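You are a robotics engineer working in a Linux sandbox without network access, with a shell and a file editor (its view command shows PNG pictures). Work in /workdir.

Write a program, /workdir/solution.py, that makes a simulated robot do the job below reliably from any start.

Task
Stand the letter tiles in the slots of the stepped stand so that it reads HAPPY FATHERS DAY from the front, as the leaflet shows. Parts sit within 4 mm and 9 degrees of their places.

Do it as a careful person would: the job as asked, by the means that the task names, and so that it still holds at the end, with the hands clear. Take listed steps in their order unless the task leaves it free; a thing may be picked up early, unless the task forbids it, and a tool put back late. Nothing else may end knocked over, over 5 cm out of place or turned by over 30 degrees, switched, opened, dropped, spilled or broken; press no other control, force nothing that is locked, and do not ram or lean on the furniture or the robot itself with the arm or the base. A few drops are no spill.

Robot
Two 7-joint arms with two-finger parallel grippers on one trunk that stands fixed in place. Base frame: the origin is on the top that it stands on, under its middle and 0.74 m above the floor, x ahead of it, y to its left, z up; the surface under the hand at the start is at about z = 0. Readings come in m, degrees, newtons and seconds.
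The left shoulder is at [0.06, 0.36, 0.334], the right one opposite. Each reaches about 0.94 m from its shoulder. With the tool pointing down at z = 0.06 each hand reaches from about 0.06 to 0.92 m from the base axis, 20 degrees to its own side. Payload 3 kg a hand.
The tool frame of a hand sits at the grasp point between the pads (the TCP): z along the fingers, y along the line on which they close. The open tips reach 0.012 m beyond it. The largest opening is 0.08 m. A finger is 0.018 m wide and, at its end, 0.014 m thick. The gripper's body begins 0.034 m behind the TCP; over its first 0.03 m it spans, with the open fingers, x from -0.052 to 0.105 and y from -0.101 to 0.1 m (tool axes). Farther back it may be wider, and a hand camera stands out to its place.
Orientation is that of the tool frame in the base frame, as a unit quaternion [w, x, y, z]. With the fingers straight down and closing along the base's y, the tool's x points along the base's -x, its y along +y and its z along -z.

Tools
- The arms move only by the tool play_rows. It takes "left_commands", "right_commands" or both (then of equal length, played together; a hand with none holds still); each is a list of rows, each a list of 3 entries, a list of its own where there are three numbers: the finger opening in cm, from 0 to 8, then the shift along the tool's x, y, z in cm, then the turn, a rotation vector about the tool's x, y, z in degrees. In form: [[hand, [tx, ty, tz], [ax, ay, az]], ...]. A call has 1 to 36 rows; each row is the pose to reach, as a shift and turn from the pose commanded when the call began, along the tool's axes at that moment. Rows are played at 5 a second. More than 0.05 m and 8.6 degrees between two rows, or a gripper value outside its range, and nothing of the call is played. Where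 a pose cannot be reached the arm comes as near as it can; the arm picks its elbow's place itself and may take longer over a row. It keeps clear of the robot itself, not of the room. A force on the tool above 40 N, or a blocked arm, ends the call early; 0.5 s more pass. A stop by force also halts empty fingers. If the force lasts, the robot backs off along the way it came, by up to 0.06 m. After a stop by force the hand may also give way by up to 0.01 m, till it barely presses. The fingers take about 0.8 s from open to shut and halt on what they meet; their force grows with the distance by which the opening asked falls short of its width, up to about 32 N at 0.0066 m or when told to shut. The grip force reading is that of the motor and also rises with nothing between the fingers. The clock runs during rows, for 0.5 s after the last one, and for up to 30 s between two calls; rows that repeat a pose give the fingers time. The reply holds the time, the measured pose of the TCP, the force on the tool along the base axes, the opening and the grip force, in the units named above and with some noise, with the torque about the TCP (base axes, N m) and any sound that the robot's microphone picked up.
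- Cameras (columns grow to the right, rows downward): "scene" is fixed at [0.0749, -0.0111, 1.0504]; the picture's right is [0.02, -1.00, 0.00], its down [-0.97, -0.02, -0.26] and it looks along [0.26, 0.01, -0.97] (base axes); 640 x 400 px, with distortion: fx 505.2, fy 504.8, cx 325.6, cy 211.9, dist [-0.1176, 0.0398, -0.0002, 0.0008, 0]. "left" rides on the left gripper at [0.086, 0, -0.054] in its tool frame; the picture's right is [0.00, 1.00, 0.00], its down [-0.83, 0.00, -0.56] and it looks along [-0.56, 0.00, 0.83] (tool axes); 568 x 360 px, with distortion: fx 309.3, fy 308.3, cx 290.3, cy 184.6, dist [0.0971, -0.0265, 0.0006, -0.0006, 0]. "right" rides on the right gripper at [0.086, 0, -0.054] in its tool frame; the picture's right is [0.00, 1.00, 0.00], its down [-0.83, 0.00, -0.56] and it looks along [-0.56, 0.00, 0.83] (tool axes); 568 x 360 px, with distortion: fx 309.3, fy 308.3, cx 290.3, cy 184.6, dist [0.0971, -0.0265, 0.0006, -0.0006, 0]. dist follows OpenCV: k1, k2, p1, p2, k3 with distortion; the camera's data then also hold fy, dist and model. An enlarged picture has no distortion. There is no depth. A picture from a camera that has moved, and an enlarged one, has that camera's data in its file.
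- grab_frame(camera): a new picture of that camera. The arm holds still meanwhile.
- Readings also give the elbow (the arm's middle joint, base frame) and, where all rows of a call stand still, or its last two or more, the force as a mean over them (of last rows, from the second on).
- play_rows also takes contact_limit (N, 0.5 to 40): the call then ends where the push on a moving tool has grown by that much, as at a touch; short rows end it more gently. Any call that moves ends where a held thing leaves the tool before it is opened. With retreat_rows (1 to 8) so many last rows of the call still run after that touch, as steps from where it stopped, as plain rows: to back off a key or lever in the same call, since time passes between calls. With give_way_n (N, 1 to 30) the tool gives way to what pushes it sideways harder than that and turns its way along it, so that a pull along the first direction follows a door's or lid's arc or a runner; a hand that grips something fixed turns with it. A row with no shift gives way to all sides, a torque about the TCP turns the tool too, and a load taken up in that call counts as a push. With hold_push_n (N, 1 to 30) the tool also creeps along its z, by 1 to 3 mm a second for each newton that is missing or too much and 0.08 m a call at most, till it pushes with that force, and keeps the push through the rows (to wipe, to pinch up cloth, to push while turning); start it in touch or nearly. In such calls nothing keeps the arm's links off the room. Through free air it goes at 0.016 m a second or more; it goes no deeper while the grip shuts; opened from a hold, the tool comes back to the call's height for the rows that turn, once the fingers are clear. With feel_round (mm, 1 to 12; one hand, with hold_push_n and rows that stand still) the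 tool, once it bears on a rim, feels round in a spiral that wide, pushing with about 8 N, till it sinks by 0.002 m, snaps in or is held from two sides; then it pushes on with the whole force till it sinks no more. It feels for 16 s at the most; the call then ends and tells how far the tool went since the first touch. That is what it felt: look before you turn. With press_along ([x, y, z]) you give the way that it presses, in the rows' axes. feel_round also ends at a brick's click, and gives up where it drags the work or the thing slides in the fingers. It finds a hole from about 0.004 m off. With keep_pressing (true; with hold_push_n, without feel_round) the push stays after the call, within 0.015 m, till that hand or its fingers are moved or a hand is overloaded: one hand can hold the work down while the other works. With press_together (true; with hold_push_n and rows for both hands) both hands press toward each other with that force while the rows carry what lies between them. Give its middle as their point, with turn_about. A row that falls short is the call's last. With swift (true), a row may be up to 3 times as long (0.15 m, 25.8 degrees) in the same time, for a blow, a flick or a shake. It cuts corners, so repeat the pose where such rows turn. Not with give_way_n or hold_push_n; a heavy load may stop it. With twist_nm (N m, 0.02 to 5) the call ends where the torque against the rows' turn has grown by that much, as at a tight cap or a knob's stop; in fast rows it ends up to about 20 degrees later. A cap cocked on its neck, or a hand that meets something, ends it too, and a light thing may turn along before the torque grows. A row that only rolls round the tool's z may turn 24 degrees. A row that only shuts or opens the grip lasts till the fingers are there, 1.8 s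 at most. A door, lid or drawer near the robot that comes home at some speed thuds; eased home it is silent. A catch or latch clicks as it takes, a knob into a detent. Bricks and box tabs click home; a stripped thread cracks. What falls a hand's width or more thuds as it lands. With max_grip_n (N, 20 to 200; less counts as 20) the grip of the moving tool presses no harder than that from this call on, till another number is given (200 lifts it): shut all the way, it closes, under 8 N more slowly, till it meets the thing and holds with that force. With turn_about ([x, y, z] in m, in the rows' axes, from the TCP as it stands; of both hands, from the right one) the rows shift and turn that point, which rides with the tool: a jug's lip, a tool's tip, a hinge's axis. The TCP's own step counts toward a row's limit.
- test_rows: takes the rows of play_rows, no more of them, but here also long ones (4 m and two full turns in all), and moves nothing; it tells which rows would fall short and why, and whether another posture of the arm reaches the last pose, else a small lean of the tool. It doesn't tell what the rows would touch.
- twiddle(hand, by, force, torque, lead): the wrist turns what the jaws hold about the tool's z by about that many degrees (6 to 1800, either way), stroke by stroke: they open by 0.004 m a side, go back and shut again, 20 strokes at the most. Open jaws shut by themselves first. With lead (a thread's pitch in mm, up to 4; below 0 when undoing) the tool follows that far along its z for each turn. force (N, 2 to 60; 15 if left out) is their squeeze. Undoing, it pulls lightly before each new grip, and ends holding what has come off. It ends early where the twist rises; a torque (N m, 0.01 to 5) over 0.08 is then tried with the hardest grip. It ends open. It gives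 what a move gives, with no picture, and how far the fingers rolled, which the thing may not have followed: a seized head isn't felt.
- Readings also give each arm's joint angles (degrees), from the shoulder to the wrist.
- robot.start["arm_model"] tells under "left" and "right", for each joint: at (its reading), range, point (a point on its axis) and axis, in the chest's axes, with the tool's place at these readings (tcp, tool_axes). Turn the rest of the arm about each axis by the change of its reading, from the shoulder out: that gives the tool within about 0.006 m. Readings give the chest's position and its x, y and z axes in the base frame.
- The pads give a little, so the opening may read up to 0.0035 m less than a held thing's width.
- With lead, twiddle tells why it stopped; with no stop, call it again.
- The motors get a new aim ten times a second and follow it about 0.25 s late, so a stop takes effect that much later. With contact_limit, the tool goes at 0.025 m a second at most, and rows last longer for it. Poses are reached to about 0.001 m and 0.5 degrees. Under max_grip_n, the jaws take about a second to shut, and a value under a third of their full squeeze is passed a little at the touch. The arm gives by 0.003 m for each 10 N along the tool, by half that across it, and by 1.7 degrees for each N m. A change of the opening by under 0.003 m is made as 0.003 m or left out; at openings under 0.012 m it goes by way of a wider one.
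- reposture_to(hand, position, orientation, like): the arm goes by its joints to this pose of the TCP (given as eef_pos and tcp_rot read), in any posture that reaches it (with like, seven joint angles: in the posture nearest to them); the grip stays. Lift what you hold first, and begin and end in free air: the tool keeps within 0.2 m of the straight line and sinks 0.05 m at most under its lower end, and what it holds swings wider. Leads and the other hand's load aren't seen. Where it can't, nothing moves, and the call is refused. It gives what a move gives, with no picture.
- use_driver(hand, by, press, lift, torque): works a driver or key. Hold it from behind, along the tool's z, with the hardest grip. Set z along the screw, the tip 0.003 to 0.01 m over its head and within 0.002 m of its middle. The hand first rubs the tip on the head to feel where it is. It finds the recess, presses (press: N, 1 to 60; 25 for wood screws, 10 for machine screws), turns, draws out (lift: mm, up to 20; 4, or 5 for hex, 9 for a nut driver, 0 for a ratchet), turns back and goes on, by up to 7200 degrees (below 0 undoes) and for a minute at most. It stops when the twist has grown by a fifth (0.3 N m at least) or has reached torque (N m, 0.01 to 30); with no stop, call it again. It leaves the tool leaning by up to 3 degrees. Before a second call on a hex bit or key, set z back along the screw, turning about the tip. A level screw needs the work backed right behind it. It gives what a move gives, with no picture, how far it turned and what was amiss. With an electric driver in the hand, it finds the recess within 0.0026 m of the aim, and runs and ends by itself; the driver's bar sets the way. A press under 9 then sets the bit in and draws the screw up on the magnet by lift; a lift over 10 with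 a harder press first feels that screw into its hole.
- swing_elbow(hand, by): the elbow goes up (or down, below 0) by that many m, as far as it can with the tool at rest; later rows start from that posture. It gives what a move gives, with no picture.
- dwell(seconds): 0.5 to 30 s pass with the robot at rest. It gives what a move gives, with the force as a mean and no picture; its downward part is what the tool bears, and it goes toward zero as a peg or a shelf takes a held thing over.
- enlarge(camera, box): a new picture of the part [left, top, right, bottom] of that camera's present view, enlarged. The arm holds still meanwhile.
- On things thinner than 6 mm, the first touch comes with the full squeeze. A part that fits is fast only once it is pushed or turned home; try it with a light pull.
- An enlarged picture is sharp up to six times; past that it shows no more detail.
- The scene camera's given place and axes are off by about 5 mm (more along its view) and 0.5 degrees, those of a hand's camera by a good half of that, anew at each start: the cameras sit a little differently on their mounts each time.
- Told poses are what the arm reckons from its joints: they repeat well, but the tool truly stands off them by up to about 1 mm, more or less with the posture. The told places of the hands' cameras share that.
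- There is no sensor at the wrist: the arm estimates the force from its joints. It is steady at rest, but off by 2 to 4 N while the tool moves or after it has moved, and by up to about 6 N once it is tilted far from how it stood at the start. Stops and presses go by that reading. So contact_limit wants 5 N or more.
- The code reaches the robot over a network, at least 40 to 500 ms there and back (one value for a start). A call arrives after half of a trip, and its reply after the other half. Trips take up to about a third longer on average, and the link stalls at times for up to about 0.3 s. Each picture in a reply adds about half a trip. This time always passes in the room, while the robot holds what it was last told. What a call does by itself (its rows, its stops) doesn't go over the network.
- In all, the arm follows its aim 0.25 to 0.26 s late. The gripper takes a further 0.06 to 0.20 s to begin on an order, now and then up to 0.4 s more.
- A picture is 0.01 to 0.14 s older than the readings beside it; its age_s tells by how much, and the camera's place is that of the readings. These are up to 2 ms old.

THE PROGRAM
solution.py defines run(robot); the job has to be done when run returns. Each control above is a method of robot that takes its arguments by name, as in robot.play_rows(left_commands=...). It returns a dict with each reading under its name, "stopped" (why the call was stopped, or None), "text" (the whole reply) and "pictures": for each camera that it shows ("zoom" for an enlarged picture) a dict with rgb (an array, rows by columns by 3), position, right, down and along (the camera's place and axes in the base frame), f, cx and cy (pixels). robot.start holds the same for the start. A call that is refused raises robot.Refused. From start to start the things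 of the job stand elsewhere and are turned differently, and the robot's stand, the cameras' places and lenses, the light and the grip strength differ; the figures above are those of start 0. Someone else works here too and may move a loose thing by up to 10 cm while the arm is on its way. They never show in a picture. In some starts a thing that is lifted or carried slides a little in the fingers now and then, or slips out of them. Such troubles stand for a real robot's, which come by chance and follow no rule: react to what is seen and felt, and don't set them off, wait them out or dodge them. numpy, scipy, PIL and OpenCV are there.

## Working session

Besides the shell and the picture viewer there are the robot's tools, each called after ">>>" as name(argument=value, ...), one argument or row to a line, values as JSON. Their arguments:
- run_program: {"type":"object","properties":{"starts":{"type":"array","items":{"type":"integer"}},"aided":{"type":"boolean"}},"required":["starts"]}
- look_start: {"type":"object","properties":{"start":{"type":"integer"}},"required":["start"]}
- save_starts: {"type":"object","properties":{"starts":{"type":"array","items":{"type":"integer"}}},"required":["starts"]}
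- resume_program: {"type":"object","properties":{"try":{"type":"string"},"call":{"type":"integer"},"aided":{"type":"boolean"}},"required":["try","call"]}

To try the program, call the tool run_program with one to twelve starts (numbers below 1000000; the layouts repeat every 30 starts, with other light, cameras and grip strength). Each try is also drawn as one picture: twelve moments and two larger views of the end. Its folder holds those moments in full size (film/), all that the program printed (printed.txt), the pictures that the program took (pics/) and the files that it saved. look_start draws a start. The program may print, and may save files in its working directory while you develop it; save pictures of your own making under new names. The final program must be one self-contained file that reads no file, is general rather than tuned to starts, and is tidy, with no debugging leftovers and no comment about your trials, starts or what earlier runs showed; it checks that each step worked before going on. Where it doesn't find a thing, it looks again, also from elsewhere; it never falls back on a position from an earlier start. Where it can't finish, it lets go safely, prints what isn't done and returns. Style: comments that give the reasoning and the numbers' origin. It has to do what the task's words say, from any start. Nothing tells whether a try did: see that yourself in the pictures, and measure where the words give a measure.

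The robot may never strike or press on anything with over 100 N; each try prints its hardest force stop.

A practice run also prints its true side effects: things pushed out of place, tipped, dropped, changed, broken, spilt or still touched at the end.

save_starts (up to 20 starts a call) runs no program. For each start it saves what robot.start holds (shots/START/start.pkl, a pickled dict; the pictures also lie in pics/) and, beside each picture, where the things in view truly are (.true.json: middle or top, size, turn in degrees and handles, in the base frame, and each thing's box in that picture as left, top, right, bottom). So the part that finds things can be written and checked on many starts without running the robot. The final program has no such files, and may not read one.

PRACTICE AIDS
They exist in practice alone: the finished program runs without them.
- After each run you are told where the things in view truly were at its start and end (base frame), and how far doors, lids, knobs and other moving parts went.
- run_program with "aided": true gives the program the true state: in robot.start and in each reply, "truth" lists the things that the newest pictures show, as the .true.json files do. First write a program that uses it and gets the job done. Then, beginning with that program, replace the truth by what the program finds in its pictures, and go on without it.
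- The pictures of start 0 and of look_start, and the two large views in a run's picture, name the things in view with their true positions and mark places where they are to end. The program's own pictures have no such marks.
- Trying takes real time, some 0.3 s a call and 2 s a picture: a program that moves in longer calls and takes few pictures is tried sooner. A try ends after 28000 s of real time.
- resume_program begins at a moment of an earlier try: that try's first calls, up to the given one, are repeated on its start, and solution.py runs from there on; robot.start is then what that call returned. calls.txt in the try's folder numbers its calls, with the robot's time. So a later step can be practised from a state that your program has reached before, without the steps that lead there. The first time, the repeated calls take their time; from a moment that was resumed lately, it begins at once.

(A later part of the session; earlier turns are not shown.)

```bash
cd /workdir && cat src/80_job.py; cat dev/debug.py; cat dev/show.sh; cat dev/build.sh
```

```text
# -------------------------------------------------------------------------------------- the job

# Every other slot of a row comes first, while the fingers have room on both sides of it.
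ORDER = sorted(SLOTS, key=lambda slot: (slot[0], slot[1] % 2, slot[1]))
MIDDLE = np.array([0.38, 0.0, 0.0])             # of the part of the table that both arms reach
# How far a tile may be off what is expected: at rest, in the fingers, and just after letting go.
AT_REST = np.array([0.003, 0.003, 0.0005, 0.02, 0.02, 0.08])
IN_HAND = np.array([0.0007, 0.0007, 0.003, 0.04, 0.04, 0.02])
LET_FALL = np.array([0.001, 0.001, 0.002, 0.04, 0.04, 0.04])


class Job:
    def __init__(self, robot):
        self.robot, self.room = robot, Room()
        self.arms = [Arm(robot, side) for side in SIDES]
        self.arm = self.arms[1]

    # ---- looking

    def use(self, arm):
        """One arm works at a time, from a good posture, while the other is parked."""
        for other in self.arms:
            if other is not arm and not other.parked:
                other.unwind(PARK)
        self.arm = arm
        if arm.parked or arm.twist > 25:
            arm.unwind(READY)

    def look(self, target, distance, yaw=0.0, slant=25.0, either=True):
        """A view of the target, along about that yaw and that many degrees off straight down.
        The other arm takes it if this one can't."""
        options = grid(np.arange(-180, 180, 15), np.arange(5, 60, 8), (1, 1.2, 1.5))
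        yaws, slants = yaw + options[:, 0], options[:, 1]
        rots = pointing_down(yaws, CAMERA_SLANT - slants)
        eyes = target - rots @ turn("y", -CAMERA_SLANT)[:, 2] * distance * options[:, 2:]
        tools, obstacles = pose(rots, eyes - rots @ CAMERA_AT), self.room.obstacles()
        costs = abs(options[:, 0]) / 45 + abs(slants - slant) / 20 + 3 * (options[:, 2] - 1)
        costs += 2 * np.isfinite(self.room.woodwork().first_hit(target + 0.002 * UP, eyes))
        for arm in sorted(self.arms, key=lambda arm: arm is not self.arm)[:1 + either]:
            total = costs + strain(arm.side, tools)
            total[arm.shape().gap(tools, obstacles) < 0.02] = np.inf
            for _ in range(8):
                best = total.argmin()
                if total[best] == np.inf:
                    break
                self.use(arm)
                if arm.go(tools[best], obstacles):
                    return arm.photo()
                total[np.linalg.norm(eyes - eyes[best], axis=1) < 0.05] = np.inf
        raise Mishap("no arm can look at that place")

    def others(self):
        """What may hide a part of the stand, or be taken for one."""
        loose = [tile.frame for tile in self.room.tiles if tile.resting and not tile.slot]
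        return (self.room.leaflet + self.room.racks + Boxes(loose, [TILE] * len(loose))
                + self.arm.load.moved(self.arm.tool))

    def locate_stand(self):
        """Find the stand anew from high above, wherever it is; gives that view."""
        filled = self.room.filled()
        for shift in ((0, 0, 0), (0.08, 0.06, 0), (0.08, -0.06, 0), (-0.06, 0, 0)):
            view = self.look(MIDDLE + shift, 0.56, slant=13, either=False)
            stand, share, _ = fit_stand(view, find_stand(view, filled, self.others()),
                                        level_doubt(0.004, 2), self.others(), filled)
            if share > 0.55:
                self.room.move_stand(stand)
                return view
        raise Mishap("the stand isn't to be seen")

    def track_stand(self, view):
        """Take the stand as this close view shows it, errors of the arm's posture and all, so
        that they cancel against those of a tile in the same view. False if it has gone."""
        room, doubt = self.room, np.array([0.001, 0.001, 0.0003, 0.002, 0.002, 0.006])
        guess = levelled(room.stand)
        for _ in range(2):
            stand, share, _ = fit_stand(view, guess, doubt, self.others(), room.filled())
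            if share > 0.65:
                room.move_stand(stand)
                return True
            guess = find_stand(view, room.filled(), self.others(), room.stand)
        return False

    def calibrate(self, top):
        """The camera sits some millimetres off its told place. Its true place is the one that
        makes the stand come out the same from all sides. False if the views don't agree."""
        stand, views, traces = self.room.stand, [top], []
        inward = -np.sign(shoulder(self.arm.side)[1])
        # Views that all aimed at one point would leave the camera's roll open.
        for along, yaw, slant in ((0.1, -45, 20), (-0.1, -45, 20), (-0.08, 45, 35), (0.08, 135, 15)):
            target = apply(stand, np.array([[along, 0, STEP_TOP[1]]]))[0]
            views.append(self.look(target, 0.29, inward * yaw, slant, False))
        for view in views:
            traces += fit_stand(view, find_stand(view, (), self.others(), stand),
                                free_doubt(0.005, 0.5), self.others(), ())[2]
        stand, change, share = adjust(views, traces, stand, level_doubt(0.01, 2),
                                      free_doubt(0.004, 0.4))
        if share > 0.8:
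            top.camera.mount = top.camera.mount @ change
            self.room.move_stand(stand)
        return share > 0.8

    def map_table(self, top):
        room = self.room
        for shift in (0, 0.15, -0.15):
            racks = find_racks(top, room.stand)
            ahead = self.look(MIDDLE + (0.18, shift, 0.08), 0.45, slant=29, either=False)
            leaflet = find_leaflet([top, ahead], room.woodwork() + racks)
            if leaflet is not None and len(racks.frames) == 2:
                break
            top = self.locate_stand()
        else:
            raise Mishap("the racks and the leaflet aren't to be seen")
        room.racks, room.leaflet = racks, leaflet
        # Other things stand beside the racks and behind the leaflet: the hands keep high there.
        room.unseen = Boxes.spanning((-0.1, 0.9, racks.corners()[:, 1].max() + 0.12, 0.9, 0, 0.28),
                                     (leaflet.corners()[:, 0].max(), 0.9, -0.9, 0.9, 0, 0.6))
        # Beyond the racks the table may end.
        room.spots = bare_spots(top, room.solids(), np.sort(racks.frames[:, 1, 3]) + (-0.04, 0.04))

    def survey(self):
        """Calibrate both cameras, and find everything. Each looks at the rack across from it."""
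        room, views = self.room, []
        for arm in self.arms[::-1]:
            self.use(arm)
            for _ in range(3):
                top = self.locate_stand()
                if not len(room.racks.frames):
                    self.map_table(top)
                if self.calibrate(top):
                    break
            else:
                raise Mishap("the views of the stand don't agree")
            inward = -np.sign(shoulder(arm.side)[1])
            rack = max(room.racks.frames[:, :3, 3], key=lambda place: inward * place[1])
            views += [self.look(rack + 0.02 * UP, 0.3, inward * yaw, slant, False)
                      for yaw, slant in ((45, 30), (110, 20))]
        cells = grid(np.arange(-0.1, 0.1, 0.004), np.arange(-0.085, 0.085, 0.004), (0.025, 0.038))
        cells = apply(room.racks.frames, cells).reshape(-1, 3)
        letters = "".join(WORDS)
        for letter in sorted(set(letters), reverse=True):
            found = search_tiles(views, letter, letters.count(letter), room, cells, in_rack=True)
            for number in range(letters.count(letter)):
                # Until its letter is read, a tile is taken to stand upright and face the robot.
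                tile = Tile(letter, pose(turn("z", -90), MIDDLE))
                tile.resting = number < len(found)
                if tile.resting:
                    tile.put(found[number][0])
                    tile.orient(views, room.solids())
                room.tiles.append(tile)

    def find(self, tile):
        """Look for a tile that isn't where it was: round there first, then all over the table."""
        room, last = self.room, tile.frame[:3, 3] * [1, 1, 0]
        tile.searches += 1
        places = grid((0.22, 0.42), (-0.3, 0, 0.3), [0])
        for place in [last, *sorted(places, key=lambda place: np.linalg.norm(place - last))]:
            views = [self.look(place, 0.34, yaw, 15) for yaw in (-60, 60)]
            cells = place + grid(*[np.arange(-0.2, 0.2, 0.006)] * 2, np.arange(0.005, 0.12, 0.006))
            liking = 0.3 + np.exp(-((cells - last)[:, :2] ** 2).sum(1) / 0.12 ** 2)
            for frame, _ in search_tiles(views, tile.letter, 2, room, cells, liking, 0.3):
                top = frame[:3, 3] + UP * (abs(frame[2, :3]) @ TILE)
                views = [self.look(top, 0.18, yaw, 28) for yaw in (-100, 0, 100)]
                cells = frame[:3, 3] + grid(*[np.arange(-0.03, 0.03, 0.004)] * 3)
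                for frame, _ in search_tiles(views, tile.letter, 1, room, cells):
                    tile.put(frame)
                    tile.read, tile.searches = False, 0
                    tile.orient(views, room.solids())
                    tile.resting = tile.handled = True
                    return
        raise Mishap(f"the {tile.letter} isn't to be seen")

    def see(self, tile, view, doubt, lifts=(0,)):
        """Refine a tile's pose in a view; False if it isn't there. It may be higher or lower.
        A view that shows next to nothing of its place changes nothing."""
        with self.room.without(tile):
            distance = np.linalg.norm(view.eye - tile.frame[:3, 3])
            evidence = Evidence(view, tile.letter, self.room, distance)
            if evidence.cover(tile.frame[None])[1] < 0.00015:
                return True
            seeds = raised(tile.frame, np.repeat(lifts, 6 // len(lifts)))
            frame, grade = match_tile([evidence], seeds, doubt, self.room, tile.frame)
            if grade > 0.5:
                tile.frame = frame
                tile.orient([view], self.room.solids())
        return grade > 0.5

    def claim(self, tile):
        """Count a tile as home if it sits in a slot for its letter, and the letter has been seen
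        to be the right way round. A jammed tile or one on the rim is 5 mm or more too high."""
        slot = self.room.slot_at(tile)
        if slot and not tile.read:
            view = self.look(tile.frame[:3, 3] + 0.01 * UP, 0.18, yaw_of(self.room.stand[:3, 1]), 30)
            self.track_stand(view)
            tile.resting = self.see(tile, view, LET_FALL)
            slot = tile.resting and self.room.slot_at(tile)
        if slot:
            tile.slot, tile.frame = slot, self.room.stand @ seat(slot)

    def inspect(self):
        """Look over the stand from the front, a half at a time. A tile that isn't home any more
        loses its claim; True if none did."""
        room, before = self.room, len(self.room.filled())
        for half in (-1, 1):
            for _ in range(2):
                target = apply(room.stand, np.array([[half * 0.06, 0, STEP_TOP[2] + 0.04]]))[0]
                view = self.look(target, 0.22, yaw_of(room.stand[:3, 1]), 35)
                if self.track_stand(view):
                    break
                self.locate_stand()
            for tile in room.tiles:
                if tile.slot and (mouth(tile.slot)[0] > 0) == (half > 0):
                    tile.resting = self.see(tile, view, LET_FALL)
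                    tile.slot = room.slot_at(tile) if tile.resting else None
        return len(room.filled()) == before

    # ---- handling

    def choose(self, slot):
        """A tile for the slot and its next move, as the robot has agreed to make it."""
        options = []
        for tile in self.room.tiles:
            if tile.letter == letter_of(slot) and tile.resting and not tile.slot:
                with self.room.without(tile):
                    planner = Planner(self.room, slot)
                direct = min([move[0] for move in planner.moves(tile.frame, False)], default=np.inf)
                # A tile that is on its way goes on. Of two that can go straight to the slot the
                # more awkward is taken, as later slots are harder to get at.
                options.append(((not tile.handled, direct > 3.3, -min(direct, 3.3)), tile, planner))
        options.sort(key=lambda option: option[0])
        for by_table in (False, True):
            for _, tile, planner in options:
                refused = []
                for cost, side, grip, place, into_slot in planner.moves(
                        tile.frame, by_table or tile.handled):
                    if len(refused) == 30 or cost > 3.6 and not (by_table or tile.handled):
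                        break
                    ends = tile.frame @ GRIPS[grip], raised(place, 0.009) @ GRIPS[grip]
                    if any(side == other and far < 0.004 and angle < 5 for other, tool in refused
                           for far, angle in (difference(tool, end) for end in ends)):
                        continue
                    problem = self.rehearse(self.arms[side], ends, GRIP_WIDTHS[grip], planner)
                    if problem is None:
                        return tile, planner, self.arms[side], grip, place, into_slot
                    refused.append((side, problem))
        return None

    def rehearse(self, arm, ends, width, planner):
        """None if the robot agrees to go to both poses in turn; else the one it won't go to."""
        self.use(arm)
        start, before, shape = arm.aim, [], PALM + fingers(width, width + PLAY)
        for end in ends:
            corners = arm.route(start, end, planner.obstacles, shape, before)
            if corners is None:
                return end
            start, before = end, arm.path(corners, 0.15, 45)
        return None

    def pick(self, tile, planner, grip):
        arm, width = self.arm, GRIP_WIDTHS[grip]
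        arm.opening = 0.06
        if not arm.go(raised(tile.frame @ GRIPS[grip], 0.06), self.room.obstacles()):
            raise Mishap("the hand can't get over the tile")
        before = tile.frame
        if not self.see(tile, arm.photo(), AT_REST):
            tile.resting = False
            raise Mishap(f"the {tile.letter} isn't where it was")
        tool = tile.frame @ GRIPS[grip]
        costs = hand_costs(tool[None], np.array([width]), planner.obstacles, -0.0005)
        if difference(before, tile.frame)[1] > 90 or np.isinf(costs).all():
            raise Mishap(f"the {tile.letter} needs another grip")
        arm.opening = width + PLAY
        tile.resting, tile.handled = False, True
        if not arm.feel(raised(tool, 0.055), tool):
            raise Mishap(f"the hand met something on its way to the {tile.letter}")
        arm.set_fingers(0)
        arm.grip = width
        if not arm.holds():
            arm.grip = None
            raise Mishap(f"the fingers closed to {1000 * arm.width:.0f} mm on the {tile.letter}")
        # The fingers push the tile to their middle and square to their pads.
        held = inverse(arm.tool) @ tile.frame
        axis = held[:3, abs(held[1, :3]).argmax()]
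        held = stepped(held, np.r_[0, -held[1, 3], 0, np.cross(axis * np.sign(axis[1]), (0, 1, 0))])
        arm.load = Boxes(held, TILE)
        if not arm.feel(raised(arm.aim, 0.012), limit=15):
            raise Mishap(f"the {tile.letter} is caught")

    def measure(self, tile, view):
        """Find how the tile sits in the fingers now. It slides downward, if at all."""
        arm = self.arm
        for doubt in (IN_HAND, free_doubt(0.003, 12)):
            tile.frame = arm.tool @ arm.load.frames[0]
            if self.see(tile, view, doubt, (0, -0.004, -0.008)):
                arm.load = Boxes(inverse(arm.tool) @ tile.frame, TILE)
                return True
        return False

    def insert(self, tile, slot):
        """Put the held tile into the slot and let go; False if this grip can't do that."""
        arm, room, side = self.arm, self.room, self.arms.index(self.arm)
        # After a touch on the rim the tile is tried a little to the front and to the back.
        offsets, arrived = [0, 0.0008, -0.0008, 0], False
        for _ in range(12):
            grip, home = inverse(arm.load.frames[0]), room.stand @ seat(slot)
            costs, let_go = slot_costs(home, grip[None], np.array([arm.grip]), room.obstacles(), -0.001)
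            if costs[0, side] == np.inf or not offsets:
                return False
            home = home @ pose(at=(0, offsets[0], 0))
            near = raised(home, SLOT_DEPTH + 0.004) @ grip
            if not arrived:
                # First from the height of travel, where it does no harm if the stand has moved.
                if not arm.go(arm.lifted(raised(near, 0.02), arm.shape()), room.obstacles()):
                    return False
            elif difference(arm.tool, near)[0] > 0.006:
                arm.feel(raised(near, max(0.002, arm.aim[2, 3] - near[2, 3])), near)
            else:
                arm.feel(near, raised(home, let_go[0, side]) @ grip, limit=6)
                height = (arm.tool @ arm.load.frames[0] - home)[2, 3]
                if height < max(let_go[0, side] + 0.0012, SLOT_DEPTH / 2):
                    self.track_stand(self.release(tile, home))
                    return True
                offsets.pop(0)
                arm.play(line(arm.aim, near, 0.005))
            view = arm.photo()
            if not self.measure(tile, view):
                return False
            arrived = self.track_stand(view)
            if not arrived:
                self.locate_stand()
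        return False

    def set_down(self, tile, places):
        """Stand or lay the held tile on the first of these places that the arm can get to."""
        arm, obstacles = self.arm, self.room.obstacles()
        for place in places:
            tool = place @ inverse(arm.load.frames[0])
            if (arm.route(arm.aim, tool, obstacles, arm.shape())
                    and arm.go(raised(tool, 0.03), obstacles)):
                break
        else:
            raise Mishap(f"there is no place to set the {tile.letter} down")
        self.measure(tile, arm.photo())
        tool = place @ inverse(arm.load.frames[0])
        arm.feel(raised(tool, 0.02), raised(tool, -0.0005), limit=6)
        self.release(tile, place)

    def release(self, tile, place):
        """Let go, back off and see that the tile has stayed; gives that view."""
        arm = self.arm
        width, arm.grip, arm.load = arm.grip, None, Boxes()
        tile.frame = place
        arm.set_fingers(width + PLAY)
        arm.play(line(arm.aim, raised(arm.aim, 0.02), 0.01))
        arm.opening = 0.06
        arm.play(line(arm.aim, raised(arm.aim, 0.045)))
        view = arm.photo()
        tile.resting = self.see(tile, view, LET_FALL, (0, 0.005))
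        if not tile.resting:
            raise Mishap(f"the {tile.letter} didn't stay where it was put")
        return view

    def withdraw(self, tile):
        """After a mishap: open the hand and rise. A tile that is still held is first lowered
        till it touches something."""
        arm = self.arm
        with contextlib.suppress(Mishap):
            if arm.grip:
                arm.feel(raised(arm.aim, -arm.shape().moved(arm.aim).corners()[:, 2].min()), limit=6)
        if len(arm.load.frames):
            tile.frame = arm.tool @ arm.load.frames[0]
        arm.grip, arm.load = None, Boxes()
        arm.set_fingers(min(0.08, max(arm.opening, arm.width + PLAY)))
        arm.play(line(arm.aim, arm.lifted(arm.aim, arm.shape()), 0.02))

    def move(self, slot, tile, planner, arm, grip, place, into_slot):
        """Take the tile into the slot or, as planned or failing that, to the table."""
        origin = tile.frame
        self.pick(tile, planner, grip)
        with contextlib.suppress(Mishap):
            if into_slot and self.insert(tile, slot):
                return
        if not arm.grip:
            raise Mishap(f"the {tile.letter} is neither in the slot nor in the fingers")
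        places = Planner(self.room, slot).table_places(
            self.arms.index(arm), inverse(arm.load.frames[0]), arm.grip) if into_slot else [place]
        self.set_down(tile, [*places[:20], origin])

    def advance(self, slot):
        """Take one step toward filling the slot; False if there is none."""
        # A lost tile is an unknown obstacle, so it comes first whatever its letter.
        tile = next((t for t in self.room.tiles if not t.resting and t.searches < 2), None)
        if tile:
            self.find(tile)
        else:
            choice = self.choose(slot)
            if choice is None:
                return False
            tile = choice[0]
            try:
                self.move(slot, *choice)
            except (Mishap, self.robot.Refused):
                self.withdraw(tile)
                raise
        self.claim(tile)
        return True

    def fill(self):
        """Go through the empty slots. Each drop or regrasp takes two or three more steps."""
        for slot in ORDER:
            for _ in range(12):
                try:
                    if slot in self.room.filled() or not self.advance(slot):
                        break
                except (Mishap, self.robot.Refused) as trouble:
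                    print(f"{WORDS[slot[0]]}, letter {slot[1] + 1}: {trouble}")

    def work(self):
        self.survey()
        for _ in range(4):
            self.fill()
            if self.inspect() and len(self.room.filled()) == len(SLOTS):
                return


def run(robot):
    job = Job(robot)
    for step in (job.work, lambda: job.arm.unwind(PARK)):
        try:
            step()
        except (Mishap, robot.Refused) as trouble:
            print("Stopped:", trouble)
    missing = [f"{letter_of(slot)} of {WORDS[slot[0]]}" for slot in SLOTS
               if slot not in job.room.filled()]
    print("Not in place: " + ", ".join(missing) if missing else "The stand reads " + " ".join(WORDS))


# ======================= development logging only (never in the final file) =======================
import time as _time, traceback as _tb, pickle as _pk
np.set_printoptions(precision=1, suppress=True, linewidth=200)
_LOG = open('log.txt', 'w'); _S = dict(n=0, clock=0, cpu=_time.process_time())
def _log(*a): print('%6.0f' % _S['clock'], *a, file=_LOG, flush=True)
def _d(a, b):
    s = step_of(inverse(a) @ b); return '%s %s' % (s[:3] * 1000, np.degrees(s[3:]))
def _P(T): return '%s z%s y%s' % ((T[:3, 3] * 1000).round(), (T[:3, 2] * 10).round(), (T[:3, 1] * 10).round())
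def _wrap(owner, name, after):
    f = getattr(owner, name) if owner else globals()[name]
    def g(*a, **k):
        r = f(*a, **k); after(r, *a, **k); return r
    setattr(owner, name, g) if owner else globals().__setitem__(name, g)
class _Robot:
    def __init__(s, r): s.r = r; s.start = r.start; s.Refused = r.Refused
    def __getattr__(s, name):
        def call(**k):
            try: rep = getattr(s.r, name)(**k)
            except s.Refused as e: _log('  REFUSED', name, e); raise
            _S['clock'] = rep.get('clock', _S['clock']); _S['rep'] = rep
            if rep.get('stopped') or (rep.get('heard') and name == 'play_rows'): _log('  STOP', str(rep.get('stopped'))[:70], rep.get('heard'))
            if name == 'play_rows' and 'short' in rep['text'] : _log('  SHORT', rep['text'][max(0, rep['text'].find('short') - 80):][:260].replace('\n', ' '))
            if name == 'test_rows' and 'fall short' in rep['text']: _log('  test:', rep['text'][:170].replace('\n', ' '))
            return rep
        return call
def _photo(v, arm):
    _S['n'] += 1; v.n = _S['n']; rep = _S['rep']
    _pk.dump(dict(pic=rep['pictures'][arm.side], tool=arm.tool, width=arm.width, load=arm.load.frames, truth=rep.get('truth'), side=arm.side, mount=arm.camera.mount, cast=arm.camera.cast, room=_state(_S['job'].room)), open('v%03d.pkl' % v.n, 'wb'))
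def _state(room): return dict(stand=room.stand, racks=(room.racks.frames, room.racks.halves), leaflet=(room.leaflet.frames, room.leaflet.halves), spots=room.spots, unseen=(room.unseen.frames, room.unseen.halves), tiles=[dict(vars(t)) for t in room.tiles])
_wrap(Arm, 'photo', _photo)
def _play(r, arm, path, **k):
    if not r: _log('  play ended', _d(path[-1], arm.tool), _S['rep'][arm.side + '_contact_force'], _S['rep'][arm.side + '_joint angles'])
_wrap(Arm, 'play', _play)
_wrap(None, 'fit_stand', lambda r, v, g, *a: _log('  stand v%d %.2f' % (v.n, r[1]), _d(g, r[0])))
def _match(r, ev, seeds, doubt, room, prior=None):
    _S['last'] = r
    if prior is not None: _log('  tile v%d %.2f' % (ev[0].view.n, r[1]), _d(prior, r[0]))
    elif len(room.tiles) == 15: _log('  match', [e.view.n for e in ev], '%.2f' % r[1], _P(r[0]))
    _pk.dump(r[0], open('v%03d_fit.pkl' % ev[0].view.n, 'wb'))
_wrap(None, 'match_tile', _match)
_wrap(None, 'search_tiles', lambda r, v, c, *a, **k: _log('search', c, ['%.2f %s' % (g, (f[:3, 3] * 1000).round()) for f, g in r]))
_wrap(Job, 'calibrate', lambda r, j, top: _log('calibrate', r, _d(np.eye(4), top.camera.mount), _P(j.room.stand), 'yaw %.2f' % yaw_of(j.room.stand[:3, 0])))
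def _choose(r, j, slot):
    if r is None: _log('CHOOSE none', slot); return
    t, pl, arm, g, place, into = r[:6]; G = GRIPS[g]
    _log('CHOOSE', slot, t.letter, _P(t.frame), 'read' if t.read else '', arm.side, 'xyz'[abs(G[:3, 1]).argmax()], 'lean %.0f' % np.degrees(np.arccos(-G[2, 2])), 'front' if (G[:3, :3] @ CAMERA_AT)[1] < -.02 else 'blind', 'g%d' % g, 'slot' if into else _P(place))
_wrap(Job, 'choose', _choose)
_wrap(Job, 'inspect', lambda r, j: _log('INSPECT', r))
_wrap(Job, 'claim', lambda r, j, t: _log('  claim', t.letter, t.slot, t.read))
_wrap(Job, 'find', lambda r, j, t: _log('FOUND', t.letter, _P(t.frame), t.read))
_init = Job.__init__
def _ji(s, robot): _init(s, robot); _S['job'] = s
Job.__init__ = _ji
_mi = Mishap.__init__
def _m(s, text): _mi(s, text); _log('MISHAP', text)
Mishap.__init__ = _m
_run = run
def run(robot):
    try: _run(_Robot(robot))
    except Exception: print(_tb.format_exc()[-900:])
    _pk.dump(_state(_S['job'].room), open('room.pkl', 'wb'))
    print('clock %.0f cpu %.0f pics %d' % (_S['clock'], _time.process_time() - _S['cpu'], _S['n']))
#!/bin/sh
# show.sh run from to : compact log
grep -v -e ' match ' runs/$1/log.txt | awk -v a=${2:-0} -v b=${3:-99999} '$1>=a && $1<=b' | sed 's/hand would fall short: //; s/(1 is at the shoulder)//; s/of the arm reaches the last pose//; s/the force on the tool//; s/  */ /g' | cut -c1-${W:-140} | awk '/test:/{n++; if(n<=2) print; next} {if(n>2) print "   ... " n " tests"; n=0; k=$0; sub(/^ *[0-9]+/,"",k); if(k!=p) print; p=k}'
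#!/bin/sh
# build.sh [final]
cd /workdir; cat src/*.py > solution.py
[ "$1" = final ] || cat dev/debug.py $1 >> solution.py
python3 -c "import ast;ast.parse(open('solution.py').read())"; wc -l solution.py
```

```bash
cd /workdir && W=200 sh dev/show.sh 014_start0 200 400 | head -80; ls runs/014_start0 | head -20; ls runs/014_start0/film
```

```text
 201 stand v28 0.98 [ 0. 1.5 -0.8] [ 0. -0.1 0.1]
 201 tile v28 0.93 [-0.3 -0.9 -1.7] [-2.3 -1.5 -0.4]
 201 claim Y (0, 4) True
 208 test: right row 5, 6 (row 5: the arm would meet the other arm; short by 0.05 m and 18.0 degrees; another posture )
 208 test: right row 5, 6 (row 5: the arm would meet the other arm; short by 0.039 m and 14.0 degrees; another posture )
   ... 10 tests
 208 CHOOSE (0, 1) A [251. 342. 27.] z[ 0. 0. 10.] y[10. 0. 0.] right x lean 30 front g188 slot
 212 tile v29 1.00 [-0.6 -0.3 -0.1] [ 0.4 -0. -0.6]
 231 tile v30 0.98 [-0.1 -0.9 0.1] [-0.5 -0.5 0.4]
 231 stand v30 0.99 [ 0.1 -0.2 -0.6] [-0. -0.1 -0.1]
 237 tile v31 1.00 [-0.2 0.4 -1.2] [-0. -0. 0.1]
 237 stand v31 0.99 [-0.2 -0.3 -0.5] [-0.1 -0.2 -0. ]
 242 tile v32 1.00 [-0.2 -0. 0.2] [-0.2 -0.4 -0.3]
 242 stand v32 0.98 [ 0.2 0.2 -0.4] [-0. -0.1 0.1]
 242 claim A (0, 1) True
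 252 CHOOSE (0, 3) P [ 251. -270. 27.] z[ 0. 0. 10.] y[10. -0. 0.] left y lean 30 blind g656 slot
 257 tile v33 1.00 [ 0.7 -0.4 0.3] [ 0.2 -0.3 0.7]
 267 test: left row 1 (row 1: the arm would meet the other arm; short by 0.033 m and 0.0 degrees; another posture )
 267 test: left row 1 (row 1: the arm would meet the other arm; short by 0.063 m and 0.0 degrees; another posture )
   ... 78 tests
 267 MISHAP there is no place to set the P down
 282 STOP stopped in row 8 (left hand): changed by as much None
 282 play ended [ 2.6 0.4 -4.4] [ 0.1 0. -0.2] [-0.9, 3.5, 0.6] [64.9, 41.8, 15.6, 110.9, 65.4, -2.9, 97.9]
 285 SHORT proached as far as the arm can: row 5 (row 5: the arm would meet the other arm; short by 0.006 m and 0.0 degrees) right_eef_pos: [0.2799, -0.7398, 0.3998] right_tcp_rot: [0.001, 0.001, 1.0,
 285 play ended [-3. -0.2 4.6] [-0. 0. -0.] [-1.7, 3.8, -2.1] [70.1, 29.0, 7.5, 118.8, 47.5, 4.3, 119.3]
 285 test: left row 1, 2, 3, 4, 5, 6, 7, 8, 9, 10, 11 (row 1: the arm would meet the other arm; short by 0.14 m and 0.0 degrees; no clear posture reaches the 
 285 test: left row 1, 2, 3, 4, 5, 6, 7 (row 1: the arm would meet the other arm; short by 0.14 m and 0.0 degrees; another posture of the arm reaches the last
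   ... 14 tests
 287 SHORT proached as far as the arm can: row 1 (row 1: the arm would meet the other arm; short by 0.005 m and 0.0 degrees) right_eef_pos: [0.2799, -0.7398, 0.3998] right_tcp_rot: [0.001, 0.001, 1.0,
 287 play ended [-134.1 0.8 229.2] [-0. 0. -0.] [-1.6, 3.9, -2.2] [70.1, 29.0, 7.6, 118.8, 47.6, 4.2, 119.2]
 287 MISHAP the left arm has no way out
 287 test: left row 1, 2, 3, 4, 5, 6, 7, 8, 9, 10, 11 (row 1: the arm would meet the other arm; short by 0.14 m and 0.0 degrees; no clear posture reaches the 
 287 test: left row 1, 2, 3, 4, 5, 6, 7 (row 1: the arm would meet the other arm; short by 0.14 m and 0.0 degrees; another posture of the arm reaches the last
   ... 17 tests
 290 SHORT proached as far as the arm can: row 1 (row 1: the arm would meet the other arm; short by 0.006 m and 0.0 degrees) right_eef_pos: [0.2799, -0.7398, 0.3999] right_tcp_rot: [0.001, 0.001, 1.0,
 290 play ended [-134.1 1.2 229.2] [-0. 0. -0.] [-1.7, 3.8, -2.2] [70.1, 29.0, 7.6, 118.8, 47.6, 4.2, 119.2]
 290 MISHAP the left arm has no way out
 290 CHOOSE none (0, 3)
 290 test: left row 1, 2, 3, 4, 5, 6, 7, 8, 9, 10, 11 (row 1: the arm would meet the other arm; short by 0.14 m and 0.0 degrees; another posture of the arm re
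 290 test: left row 1, 2, 3, 4, 5, 6, 7, 8, 9, 10, 11 (row 1: the arm would meet the other arm; short by 0.14 m and 0.0 degrees; another posture of the arm re
   ... 110 tests
 290 CHOOSE none (1, 0)
 290 test: left row 1 (row 1: the arm would meet the other arm; short by 0.006 m and 0.0 degrees; another posture )
 290 test: left row 1 (row 1: the arm would meet the other arm; short by 0.036 m and 0.0 degrees; another posture )
   ... 69 tests
 314 SHORT proached as far as the arm can: row 1 (row 1: the arm would meet the other arm; short by 0.006 m and 0.0 degrees) right_eef_pos: [0.2799, -0.7398, 0.3999] right_tcp_rot: [0.001, 0.001, 1.0,
 314 play ended [-134.1 1.2 229.2] [-0. 0. -0.] [-1.7, 3.9, -2.2] [70.1, 29.0, 7.6, 118.8, 47.6, 4.2, 119.2]
 314 MISHAP the left arm has no way out
 314 test: left row 1 (row 1: the arm would meet the other arm; short by 0.006 m and 0.0 degrees; another posture )
 314 test: left row 1 (row 1: the arm would meet the other arm; short by 0.036 m and 0.0 degrees; another posture )
   ... 69 tests
 321 SHORT proached as far as the arm can: row 1 (row 1: the arm would meet the other arm; short by 0.006 m and 0.0 degrees) right_eef_pos: [0.2799, -0.7398, 0.3999] right_tcp_rot: [0.001, 0.001, 1.0,
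 321 play ended [-134.1 1.2 229.2] [-0. 0. -0.] [-1.7, 3.9, -2.2] [70.1, 29.0, 7.6, 118.8, 47.6, 4.2, 119.2]
 321 MISHAP the left arm has no way out
 321 test: left row 1 (row 1: the arm would meet the other arm; short by 0.006 m and 0.0 degrees; another posture )
 321 test: left row 1 (row 1: the arm would meet the other arm; short by 0.036 m and 0.0 degrees; another posture )
   ... 69 tests
 329 SHORT proached as far as the arm can: row 1 (row 1: the arm would meet the other arm; short by 0.006 m and 0.0 degrees) right_eef_pos: [0.2799, -0.7398, 0.3999] right_tcp_rot: [0.001, 0.001, 1.0,
 329 play ended [-134.1 1.2 229.2] [-0. 0. -0.] [-1.8, 3.9, -2.1] [70.1, 29.0, 7.6, 118.8, 47.6, 4.2, 119.2]
 329 MISHAP the left arm has no way out
 329 test: left row 1 (row 1: the arm would meet the other arm; short by 0.006 m and 0.0 degrees; another posture )
 329 test: left row 1 (row 1: the arm would meet the other arm; short by 0.036 m and 0.0 degrees; another posture )
   ... 69 tests
 337 SHORT proached as far as the arm can: row 1 (row 1: the arm would meet the other arm; short by 0.006 m and 0.0 degrees) right_eef_pos: [0.2799, -0.7398, 0.3998] right_tcp_rot: [0.001, 0.001, 1.0,
 337 play ended [-134.1 1.2 229.2] [-0. 0. -0.] [-1.8, 3.8, -2.2] [70.1, 29.0, 7.6, 118.8, 47.6, 4.2, 119.2]
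 337 MISHAP the left arm has no way out
 337 test: left row 1 (row 1: the arm would meet the other arm; short by 0.006 m and 0.0 degrees; another posture )
 337 test: left row 1 (row 1: the arm would meet the other arm; short by 0.036 m and 0.0 degrees; another posture )
   ... 69 tests
 345 SHORT proached as far as the arm can: row 1 (row 1: the arm would meet the other arm; short by 0.006 m and 0.0 degrees) right_eef_pos: [0.2799, -0.7398, 0.3999] right_tcp_rot: [0.001, 0.001, 1.0,
 345 play ended [-134.1 1.2 229.2] [-0. 0. -0.] [-1.8, 3.9, -2.2] [70.1, 29.0, 7.6, 118.8, 47.6, 4.2, 119.2]
 345 MISHAP the left arm has no way out
 345 test: left row 1 (row 1: the arm would meet the other arm; short by 0.006 m and 0.0 degrees; another posture )
 345 test: left row 1 (row 1: the arm would meet the other arm; short by 0.036 m and 0.0 degrees; another posture )
   ... 69 tests
 352 SHORT proached as far as the arm can: row 1 (row 1: the arm would meet the other arm; short by 0.006 m and 0.0 degrees) right_eef_pos: [0.2799, -0.7398, 0.3999] right_tcp_rot: [0.001, 0.001, 1.0,
 352 play ended [-134.1 1.2 229.2] [-0. 0. -0.] [-1.8, 4.0, -2.3] [70.1, 29.0, 7.6, 118.8, 47.6, 4.2, 119.2]
 352 MISHAP the left arm has no way out
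 352 test: left row 1 (row 1: the arm would meet the other arm; short by 0.006 m and 0.0 degrees; another posture )
 352 test: left row 1 (row 1: the arm would meet the other arm; short by 0.036 m and 0.0 degrees; another posture )
calls.txt
film
film.png
log.txt
pics
printed.txt
room.pkl
solution.py
v001.pkl
v002.pkl
v003.pkl
v004.pkl
v005.pkl
v006.pkl
v007.pkl
v007_fit.pkl
v008.pkl
v008_fit.pkl
v009.pkl
v010.pkl
00_0s.png
01_27s.png
02_52s.png
03_102s.png
04_132s.png
05_164s.png
06_212s.png
07_267s.png
08_333s.png
09_457s.png
10_569s.png
11_671s.png
```

```bash
cd /workdir && grep -n "STD" -A6 dev/lib.py | head -20; W=150 sh dev/show.sh 014_start5 0 99999 | grep -v -e ' tile v' -e ' stand v' -e 'test:' -e ' tests' -e 'search' | head -110
```

```text
18:STD=[(.25,.218,'H'),(.25,.28,'Y'),(.25,.342,'A'),(.335,.218,'A'),(.335,.28,'H'),(.335,.342,'R'),(.42,.249,'D'),(.42,.311,'P'),(.25,-.208,'F'),(.25,-.27,'P'),(.25,-.332,'S'),(.335,-.239,'T'),(.335,-.301,'A'),(.42,-.239,'E'),(.42,-.301,'Y')]
19-def lettered(tr):
20:    tiles=[t for t in tr if 'tile' in t['name']]; P=np.array([t['centre'][:2] for t in tiles]); Q=np.array([q[:2] for q in STD])
21-    P=P-P.mean(0)+Q.mean(0)
22:    return [(STD[np.linalg.norm(Q-p,axis=1).argmin()][2],tpose(t)) for p,t in zip(P,tiles)]
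23-def draw(v,boxes,im=None,col=(0,255,255),k=1):
24-    if im is None: im=cv2.resize(v.rgb[...,::-1].astype(np.uint8),None,fx=k,fy=k,interpolation=cv2.INTER_CUBIC).copy()
25-    for f,h in zip(boxes.frames,boxes.halves):
26-        c=((v.project(apply(f,CORNERS*h))+.5)*k-.5).clip(-5e3,5e3)
27-        for i in range(8):
28-            for b in(1,2,4):
 27 calibrate True [ 0.9 -1.5 -1.1] [-0.6 0.2 -0.2] [303. -60. 0.] z[ 0. 0. 10.] y[ 3. 10. 0.] yaw -17.04
 62 calibrate True [-2.8 -1.3 -2. ] [ 0.3 0. -0.2] [304. -59. 0.] z[ 0. 0. 10.] y[ 3. 10. 0.] yaw -17.05
 149 FOUND T [ 334. -289. 27.] z[-0. 0. 10.] y[10. -0. 0.] True
 149 claim T None True
 163 CHOOSE (0, 0) H [334. 229. 27.] z[ 0. 0. 10.] y[10. -0. 0.] read right x lean 10 front g181 slot
 194 claim H (0, 0) True
 205 CHOOSE (0, 2) P [ 250. -319. 27.] z[ 0. 0. 10.] y[10. 0. 0.] left x lean 10 blind g201 slot
 252 claim P (0, 2) True
 264 CHOOSE (0, 4) Y [ 420. -350. 27.] z[ 0. 0. 10.] y[10. 0. 0.] read right x lean 20 front g185 slot
 292 STOP stopped in row 10 (right hand): changed by as mu None
 292 play ended [ 1.4 -0.4 -7.6] [-0.1 -0. 0. ] [-0.9, 0.7, -1.5] [49.5, 11.2, -4.5, 137.8, -8.7, 43.2, -20.0]
 295 STOP stopped in row 7 (right hand): changed by as muc None
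 295 play ended [ 2.3 0.2 -6.9] [-0.1 -0.1 -0.1] [-1.4, -0.7, -0.1] [49.3, 11.0, -4.3, 138.1, -8.7, 42.5, -20.4]
 304 claim Y (0, 4) True
 304 CHOOSE (0, 1) A [250. 291. 27.] z[ 0. 0. 10.] y[10. -0. 0.] right x lean 10 blind g200 slot
 348 claim A (0, 1) True
 348 CHOOSE (0, 3) P [419. 260. 27.] z[ 0. 0. 10.] y[10. -0. 0.] read right y lean 0 blind g620 slot
 366 STOP stopped in row 5 (right hand): the held thing left the tool; the comma thud
 366 MISHAP the tile left the fingers
 366 MISHAP the P is neither in the slot nor in the fingers
 413 FOUND P [437. 266. 16.] z[6. 8. 0.] y[ 0. -0. -10.] True
 413 claim P None True
 413 CHOOSE none (0, 3)
 431 CHOOSE (1, 0) F [ 250. -257. 27.] z[ 0. 0. 10.] y[10. -0. 0.] left x lean 0 blind g199 slot
 476 claim F (1, 0) True
 476 CHOOSE (1, 2) T [ 334. -289. 27.] z[-0. 0. 10.] y[10. -0. 0.] read left x lean 0 blind g199 slot
 512 STOP stopped in row 7 (left hand): changed by as much None
 512 play ended [ 0.1 -0.2 -7.9] [-0.1 0.1 -0. ] [-2.5, -0.2, -1.5] [71.1, 13.2, -6.7, 144.7, 6.1, 21.8, -48.3]
 516 STOP stopped in row 6 (left hand): changed by as much None
 516 play ended [-0.4 0.3 -7.5] [ 0.2 -0.1 0.2] [-0.1, -0.9, -0.5] [70.4, 13.1, -6.0, 144.7, 6.9, 21.8, -49.2]
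 519 STOP stopped in row 6 (left hand): changed by as much None
 519 play ended [ 0.6 -0.2 -8.9] [-0. -0.1 -0.3] [-1.8, 1.5, -1.1] [70.4, 13.0, -5.9, 144.7, 6.7, 21.9, -48.4]
 522 STOP stopped in row 6 (left hand): changed by as much None
 522 play ended [ 0.1 0.3 -7.9] [ 0.1 -0. 0. ] [-0.2, -0.1, 0.3] [70.1, 13.1, -5.7, 144.7, 6.4, 21.8, -48.7]
 544 claim T None True
 544 CHOOSE (1, 2) T [ 300. -180. 22.] z[-0. -0. 10.] y[ 5. -9. 0.] read left x lean 0 blind g199 slot
 580 STOP stopped in row 6 (left hand): changed by as much None
 580 play ended [-0.3 -0.1 -7.8] [ 0. -0.3 -0. ] [-0.2, -0.3, -0.4] [68.6, 13.4, -4.2, 145.1, 9.0, 20.3, -50.9]
 588 claim T (1, 2) True
 588 CHOOSE (1, 4) E [ 420. -288. 27.] z[ 0. 0. 10.] y[10. 0. 0.] read left x lean 0 blind g199 slot
 622 claim E (1, 4) True
 650 CHOOSE (1, 6) S [ 251. -381. 27.] z[ 0. 0. 10.] y[10. -0. 0.] right x lean 45 front g193 [540. 201. 22.] z[ 0. 0. 10.] y[-9. 5. 0.]
 681 claim S None False
 681 CHOOSE (1, 6) S [542. 202. 23.] z[-1. -0. 10.] y[-9. 5. -1.] right x lean 0 front g177 slot
 720 claim S (1, 6) True
 720 CHOOSE (1, 1) A [334. 167. 27.] z[ 0. 0. 10.] y[10. 0. 0.] read right y lean 10 blind g624 slot
 782 STOP stopped in row 6 (right hand): the held thing left the tool; the comma thud
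 782 MISHAP the tile left the fingers
 782 MISHAP the A is neither in the slot nor in the fingers
 820 FOUND A [280. 1. 99.] z[-0. 0. 10.] y[ 1. -10. 0.] True
 820 claim A None True
 838 CHOOSE (1, 1) A [280. 1. 99.] z[-0. 0. 10.] y[ 1. -10. 0.] read left y lean 0 blind g616 slot
 870 STOP stopped in row 8 (left hand): changed by as much None
 870 play ended [ 0.2 0.1 -9.1] [ 0.2 0. -0.1] [-0.6, -0.7, -3.5] [61.6, 8.9, 6.5, 150.4, 5.7, 21.0, -134.5]
 873 STOP stopped in row 6 (left hand): changed by as much None
 873 play ended [ 0.1 0.3 -9. ] [-0.4 0.1 -0. ] [-1.7, -0.7, -0.2] [61.1, 9.1, 7.0, 149.7, 6.1, 22.6, -135.5]
 877 STOP stopped in row 5 (left hand): changed by as much None
 877 play ended [ -0.9 -0.3 -10.6] [-0.2 -0.2 -0.1] [-1.7, 1.1, -1.1] [61.0, 9.0, 7.2, 149.3, 5.9, 23.8, -135.0]
 880 STOP stopped in row 4 (left hand): changed by as much None
 880 play ended [ 0. 0.5 -11. ] [-0.1 0.2 0. ] [-0.3, -0.9, 0.4] [60.6, 8.9, 7.5, 149.5, 6.8, 23.2, -136.0]
 900 claim A None True
 900 CHOOSE (1, 1) A [ 160. -181. 22.] z[-0. -0. 10.] y[-9. 5. -0.] read left y lean 0 blind g620 slot
 933 STOP stopped in row 6 (left hand): changed by as much None
 933 play ended [ 0.3 0.4 -9.1] [-0.3 0.1 0.3] [-1.6, -0.1, -1.1] [56.0, 10.3, 10.8, 149.1, -2.3, 21.1, -129.1]
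 936 STOP stopped in row 6 (left hand): changed by as much None
 936 play ended [ 0.3 0.3 -7.5] [ 0.1 0.2 -0.1] [1.6, -2.9, 0.0] [55.1, 10.1, 11.6, 149.6, -0.5, 20.2, -130.7]
 940 STOP stopped in row 5 (left hand): changed by as much None
 940 play ended [ 0. 0.1 -8.3] [-0.1 -0.1 0.3] [-0.2, -0.4, 1.4] [54.5, 10.1, 12.3, 149.2, 0.4, 21.0, -132.1]
 943 STOP stopped in row 4 (left hand): changed by as much None
 943 play ended [-0.7 -0.2 -9. ] [ 0.1 0.2 -0.4] [-1.5, -0.7, -1.1] [55.0, 10.0, 11.9, 149.1, -0.9, 21.9, -129.7]
 958 STOP stopped in row 14 (left hand): changed by as muc None
 958 play ended [ 0.1 0.1 -3.1] [0.3 0.1 0. ] [-1.6, 1.0, 1.4] [69.4, 29.7, 9.2, 125.8, -10.4, 25.0, -32.9]
 962 claim A None True
 962 CHOOSE (1, 1) A [ 159. -180. 23.] z[-0. -0. 10.] y[-9. 5. -0.] read left y lean 0 blind g620 slot
 995 STOP stopped in row 5 (left hand): changed by as much None
 995 play ended [ 0.8 -0.3 -7. ] [-0.3 -0.2 -0.1] [0.3, -1.1, -2.2] [53.2, 10.6, 13.2, 149.8, -9.1, 19.3, -122.7]
 998 STOP stopped in row 4 (left hand): changed by as much None
 998 play ended [-0.6 0.8 -8.7] [0. 0.4 0.2] [1.6, -1.9, -2.2] [52.8, 10.2, 13.8, 150.3, -8.2, 18.9, -123.3]
 1001 STOP stopped in row 4 (left hand): changed by as much None
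 1001 play ended [ 0.6 -0.1 -8.4] [ 0.2 -0.1 -0. ] [0.0, 1.9, -0.5] [53.1, 10.4, 13.3, 149.9, -9.8, 19.2, -122.3]
 1004 STOP stopped in row 4 (left hand): changed by as much None
 1004 play ended [ 0.7 0.5 -8.6] [-0.3 0. 0.1] [-1.4, -0.7, 1.2] [53.1, 10.4, 13.2, 150.4, -10.3, 18.1, -121.9]
 1018 STOP stopped in row 15 (left hand): changed by as muc None
 1018 play ended [-0. 0.1 -3.2] [ 0.1 -0.1 -0. ] [-1.9, 0.4, -0.1] [46.1, 46.9, 9.5, 94.2, -11.5, 38.0, -148.4]
 1022 claim A None True
 1022 CHOOSE (1, 1) A [ 459. -199. 22.] z[-0. -0. 10.] y[5. 9. 0.] read left y lean 0 blind g620 slot
 1055 STOP stopped in row 5 (left hand): changed by as much None
 1055 play ended [ 1.2 -0.1 -6.9] [-0.3 -0.1 0.1] [-0.8, -1.1, -0.5] [48.4, 11.0, 17.5, 149.8, -10.1, 18.9, -122.5]
 1058 STOP stopped in row 5 (left hand): changed by as much None
 1058 play ended [-0.4 0.1 -7.5] [ 0.5 -0.1 -0.2] [0.0, -1.1, 0.3] [46.8, 10.7, 19.2, 149.9, -6.5, 19.6, -125.3]
 1061 STOP stopped in row 5 (left hand): changed by as much None
 1061 play ended [-0.2 0.5 -7. ] [ 0. -0.1 -0. ] [-1.2, 0.1, 0.4] [46.1, 11.0, 19.9, 149.7, -5.1, 19.5, -126.6]
 1064 STOP stopped in row 4 (left hand): changed by as much None
 1064 play ended [-0.3 0.1 -6.6] [-0.4 0.3 0.2] [-0.5, -0.8, 2.4] [46.2, 10.9, 19.8, 149.6, -5.6, 19.9, -125.8]
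 1080 STOP stopped in row 16 (left hand): changed by as muc None
 1080 play ended [ 0.2 0.6 -2.7] [-0. -0.2 -0.2] [-3.4, -2.4, -0.7] [64.7, 31.3, 13.4, 124.9, -18.4, 26.0, -25.9]
 1084 claim A None True
 1084 CHOOSE (1, 1) A [ 161. -181. 22.] z[-0. -0. 10.] y[-9. 5. -0.] read left y lean 0 blind g620 slot
 1118 STOP stopped in row 5 (left hand): changed by as much None
 1118 play ended [ 1.5 0.5 -7.2] [0.1 0.2 0.2] [0.0, 0.0, -1.4] [46.7, 11.1, 18.9, 149.9, -14.2, 18.6, -118.9]
 1121 STOP stopped in row 4 (left hand): changed by as much None
 1121 play ended [ 0.3 0.1 -8.9] [-0.1 -0.5 0.1] [-0.7, -2.4, -1.4] [45.6, 10.7, 20.1, 150.5, -12.1, 18.4, -120.8]
 1124 STOP stopped in row 4 (left hand): changed by as much None
 1124 play ended [ 0.2 -0.4 -9.1] [-0.2 0.3 -0. ] [-0.7, -1.5, -1.2] [46.7, 10.7, 19.1, 150.3, -14.5, 18.4, -118.4]
 1127 STOP stopped in row 3 (left hand): changed by as much None
 1127 play ended [ -0.4 0.7 -11.7] [ 0.3 -0.3 -0. ] [0.5, -1.4, -1.2] [47.1, 10.6, 18.7, 150.6, -15.6, 18.0, -117.3]
 1147 STOP stopped in row 15 (left hand): changed by as muc None
 1147 play ended [ 0.1 0.6 -4.1] [ 0. -0.1 0. ] [-1.3, -0.7, 0.0] [62.4, 34.6, 3.0, 117.1, 2.5, 28.2, 91.8]
 1150 claim A None True
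 1150 CHOOSE (1, 1) A [ 302. -179. 23.] z[-0. -0. 10.] y[ 5. -9. 0.] read left y lean 0 blind g686 slot
```

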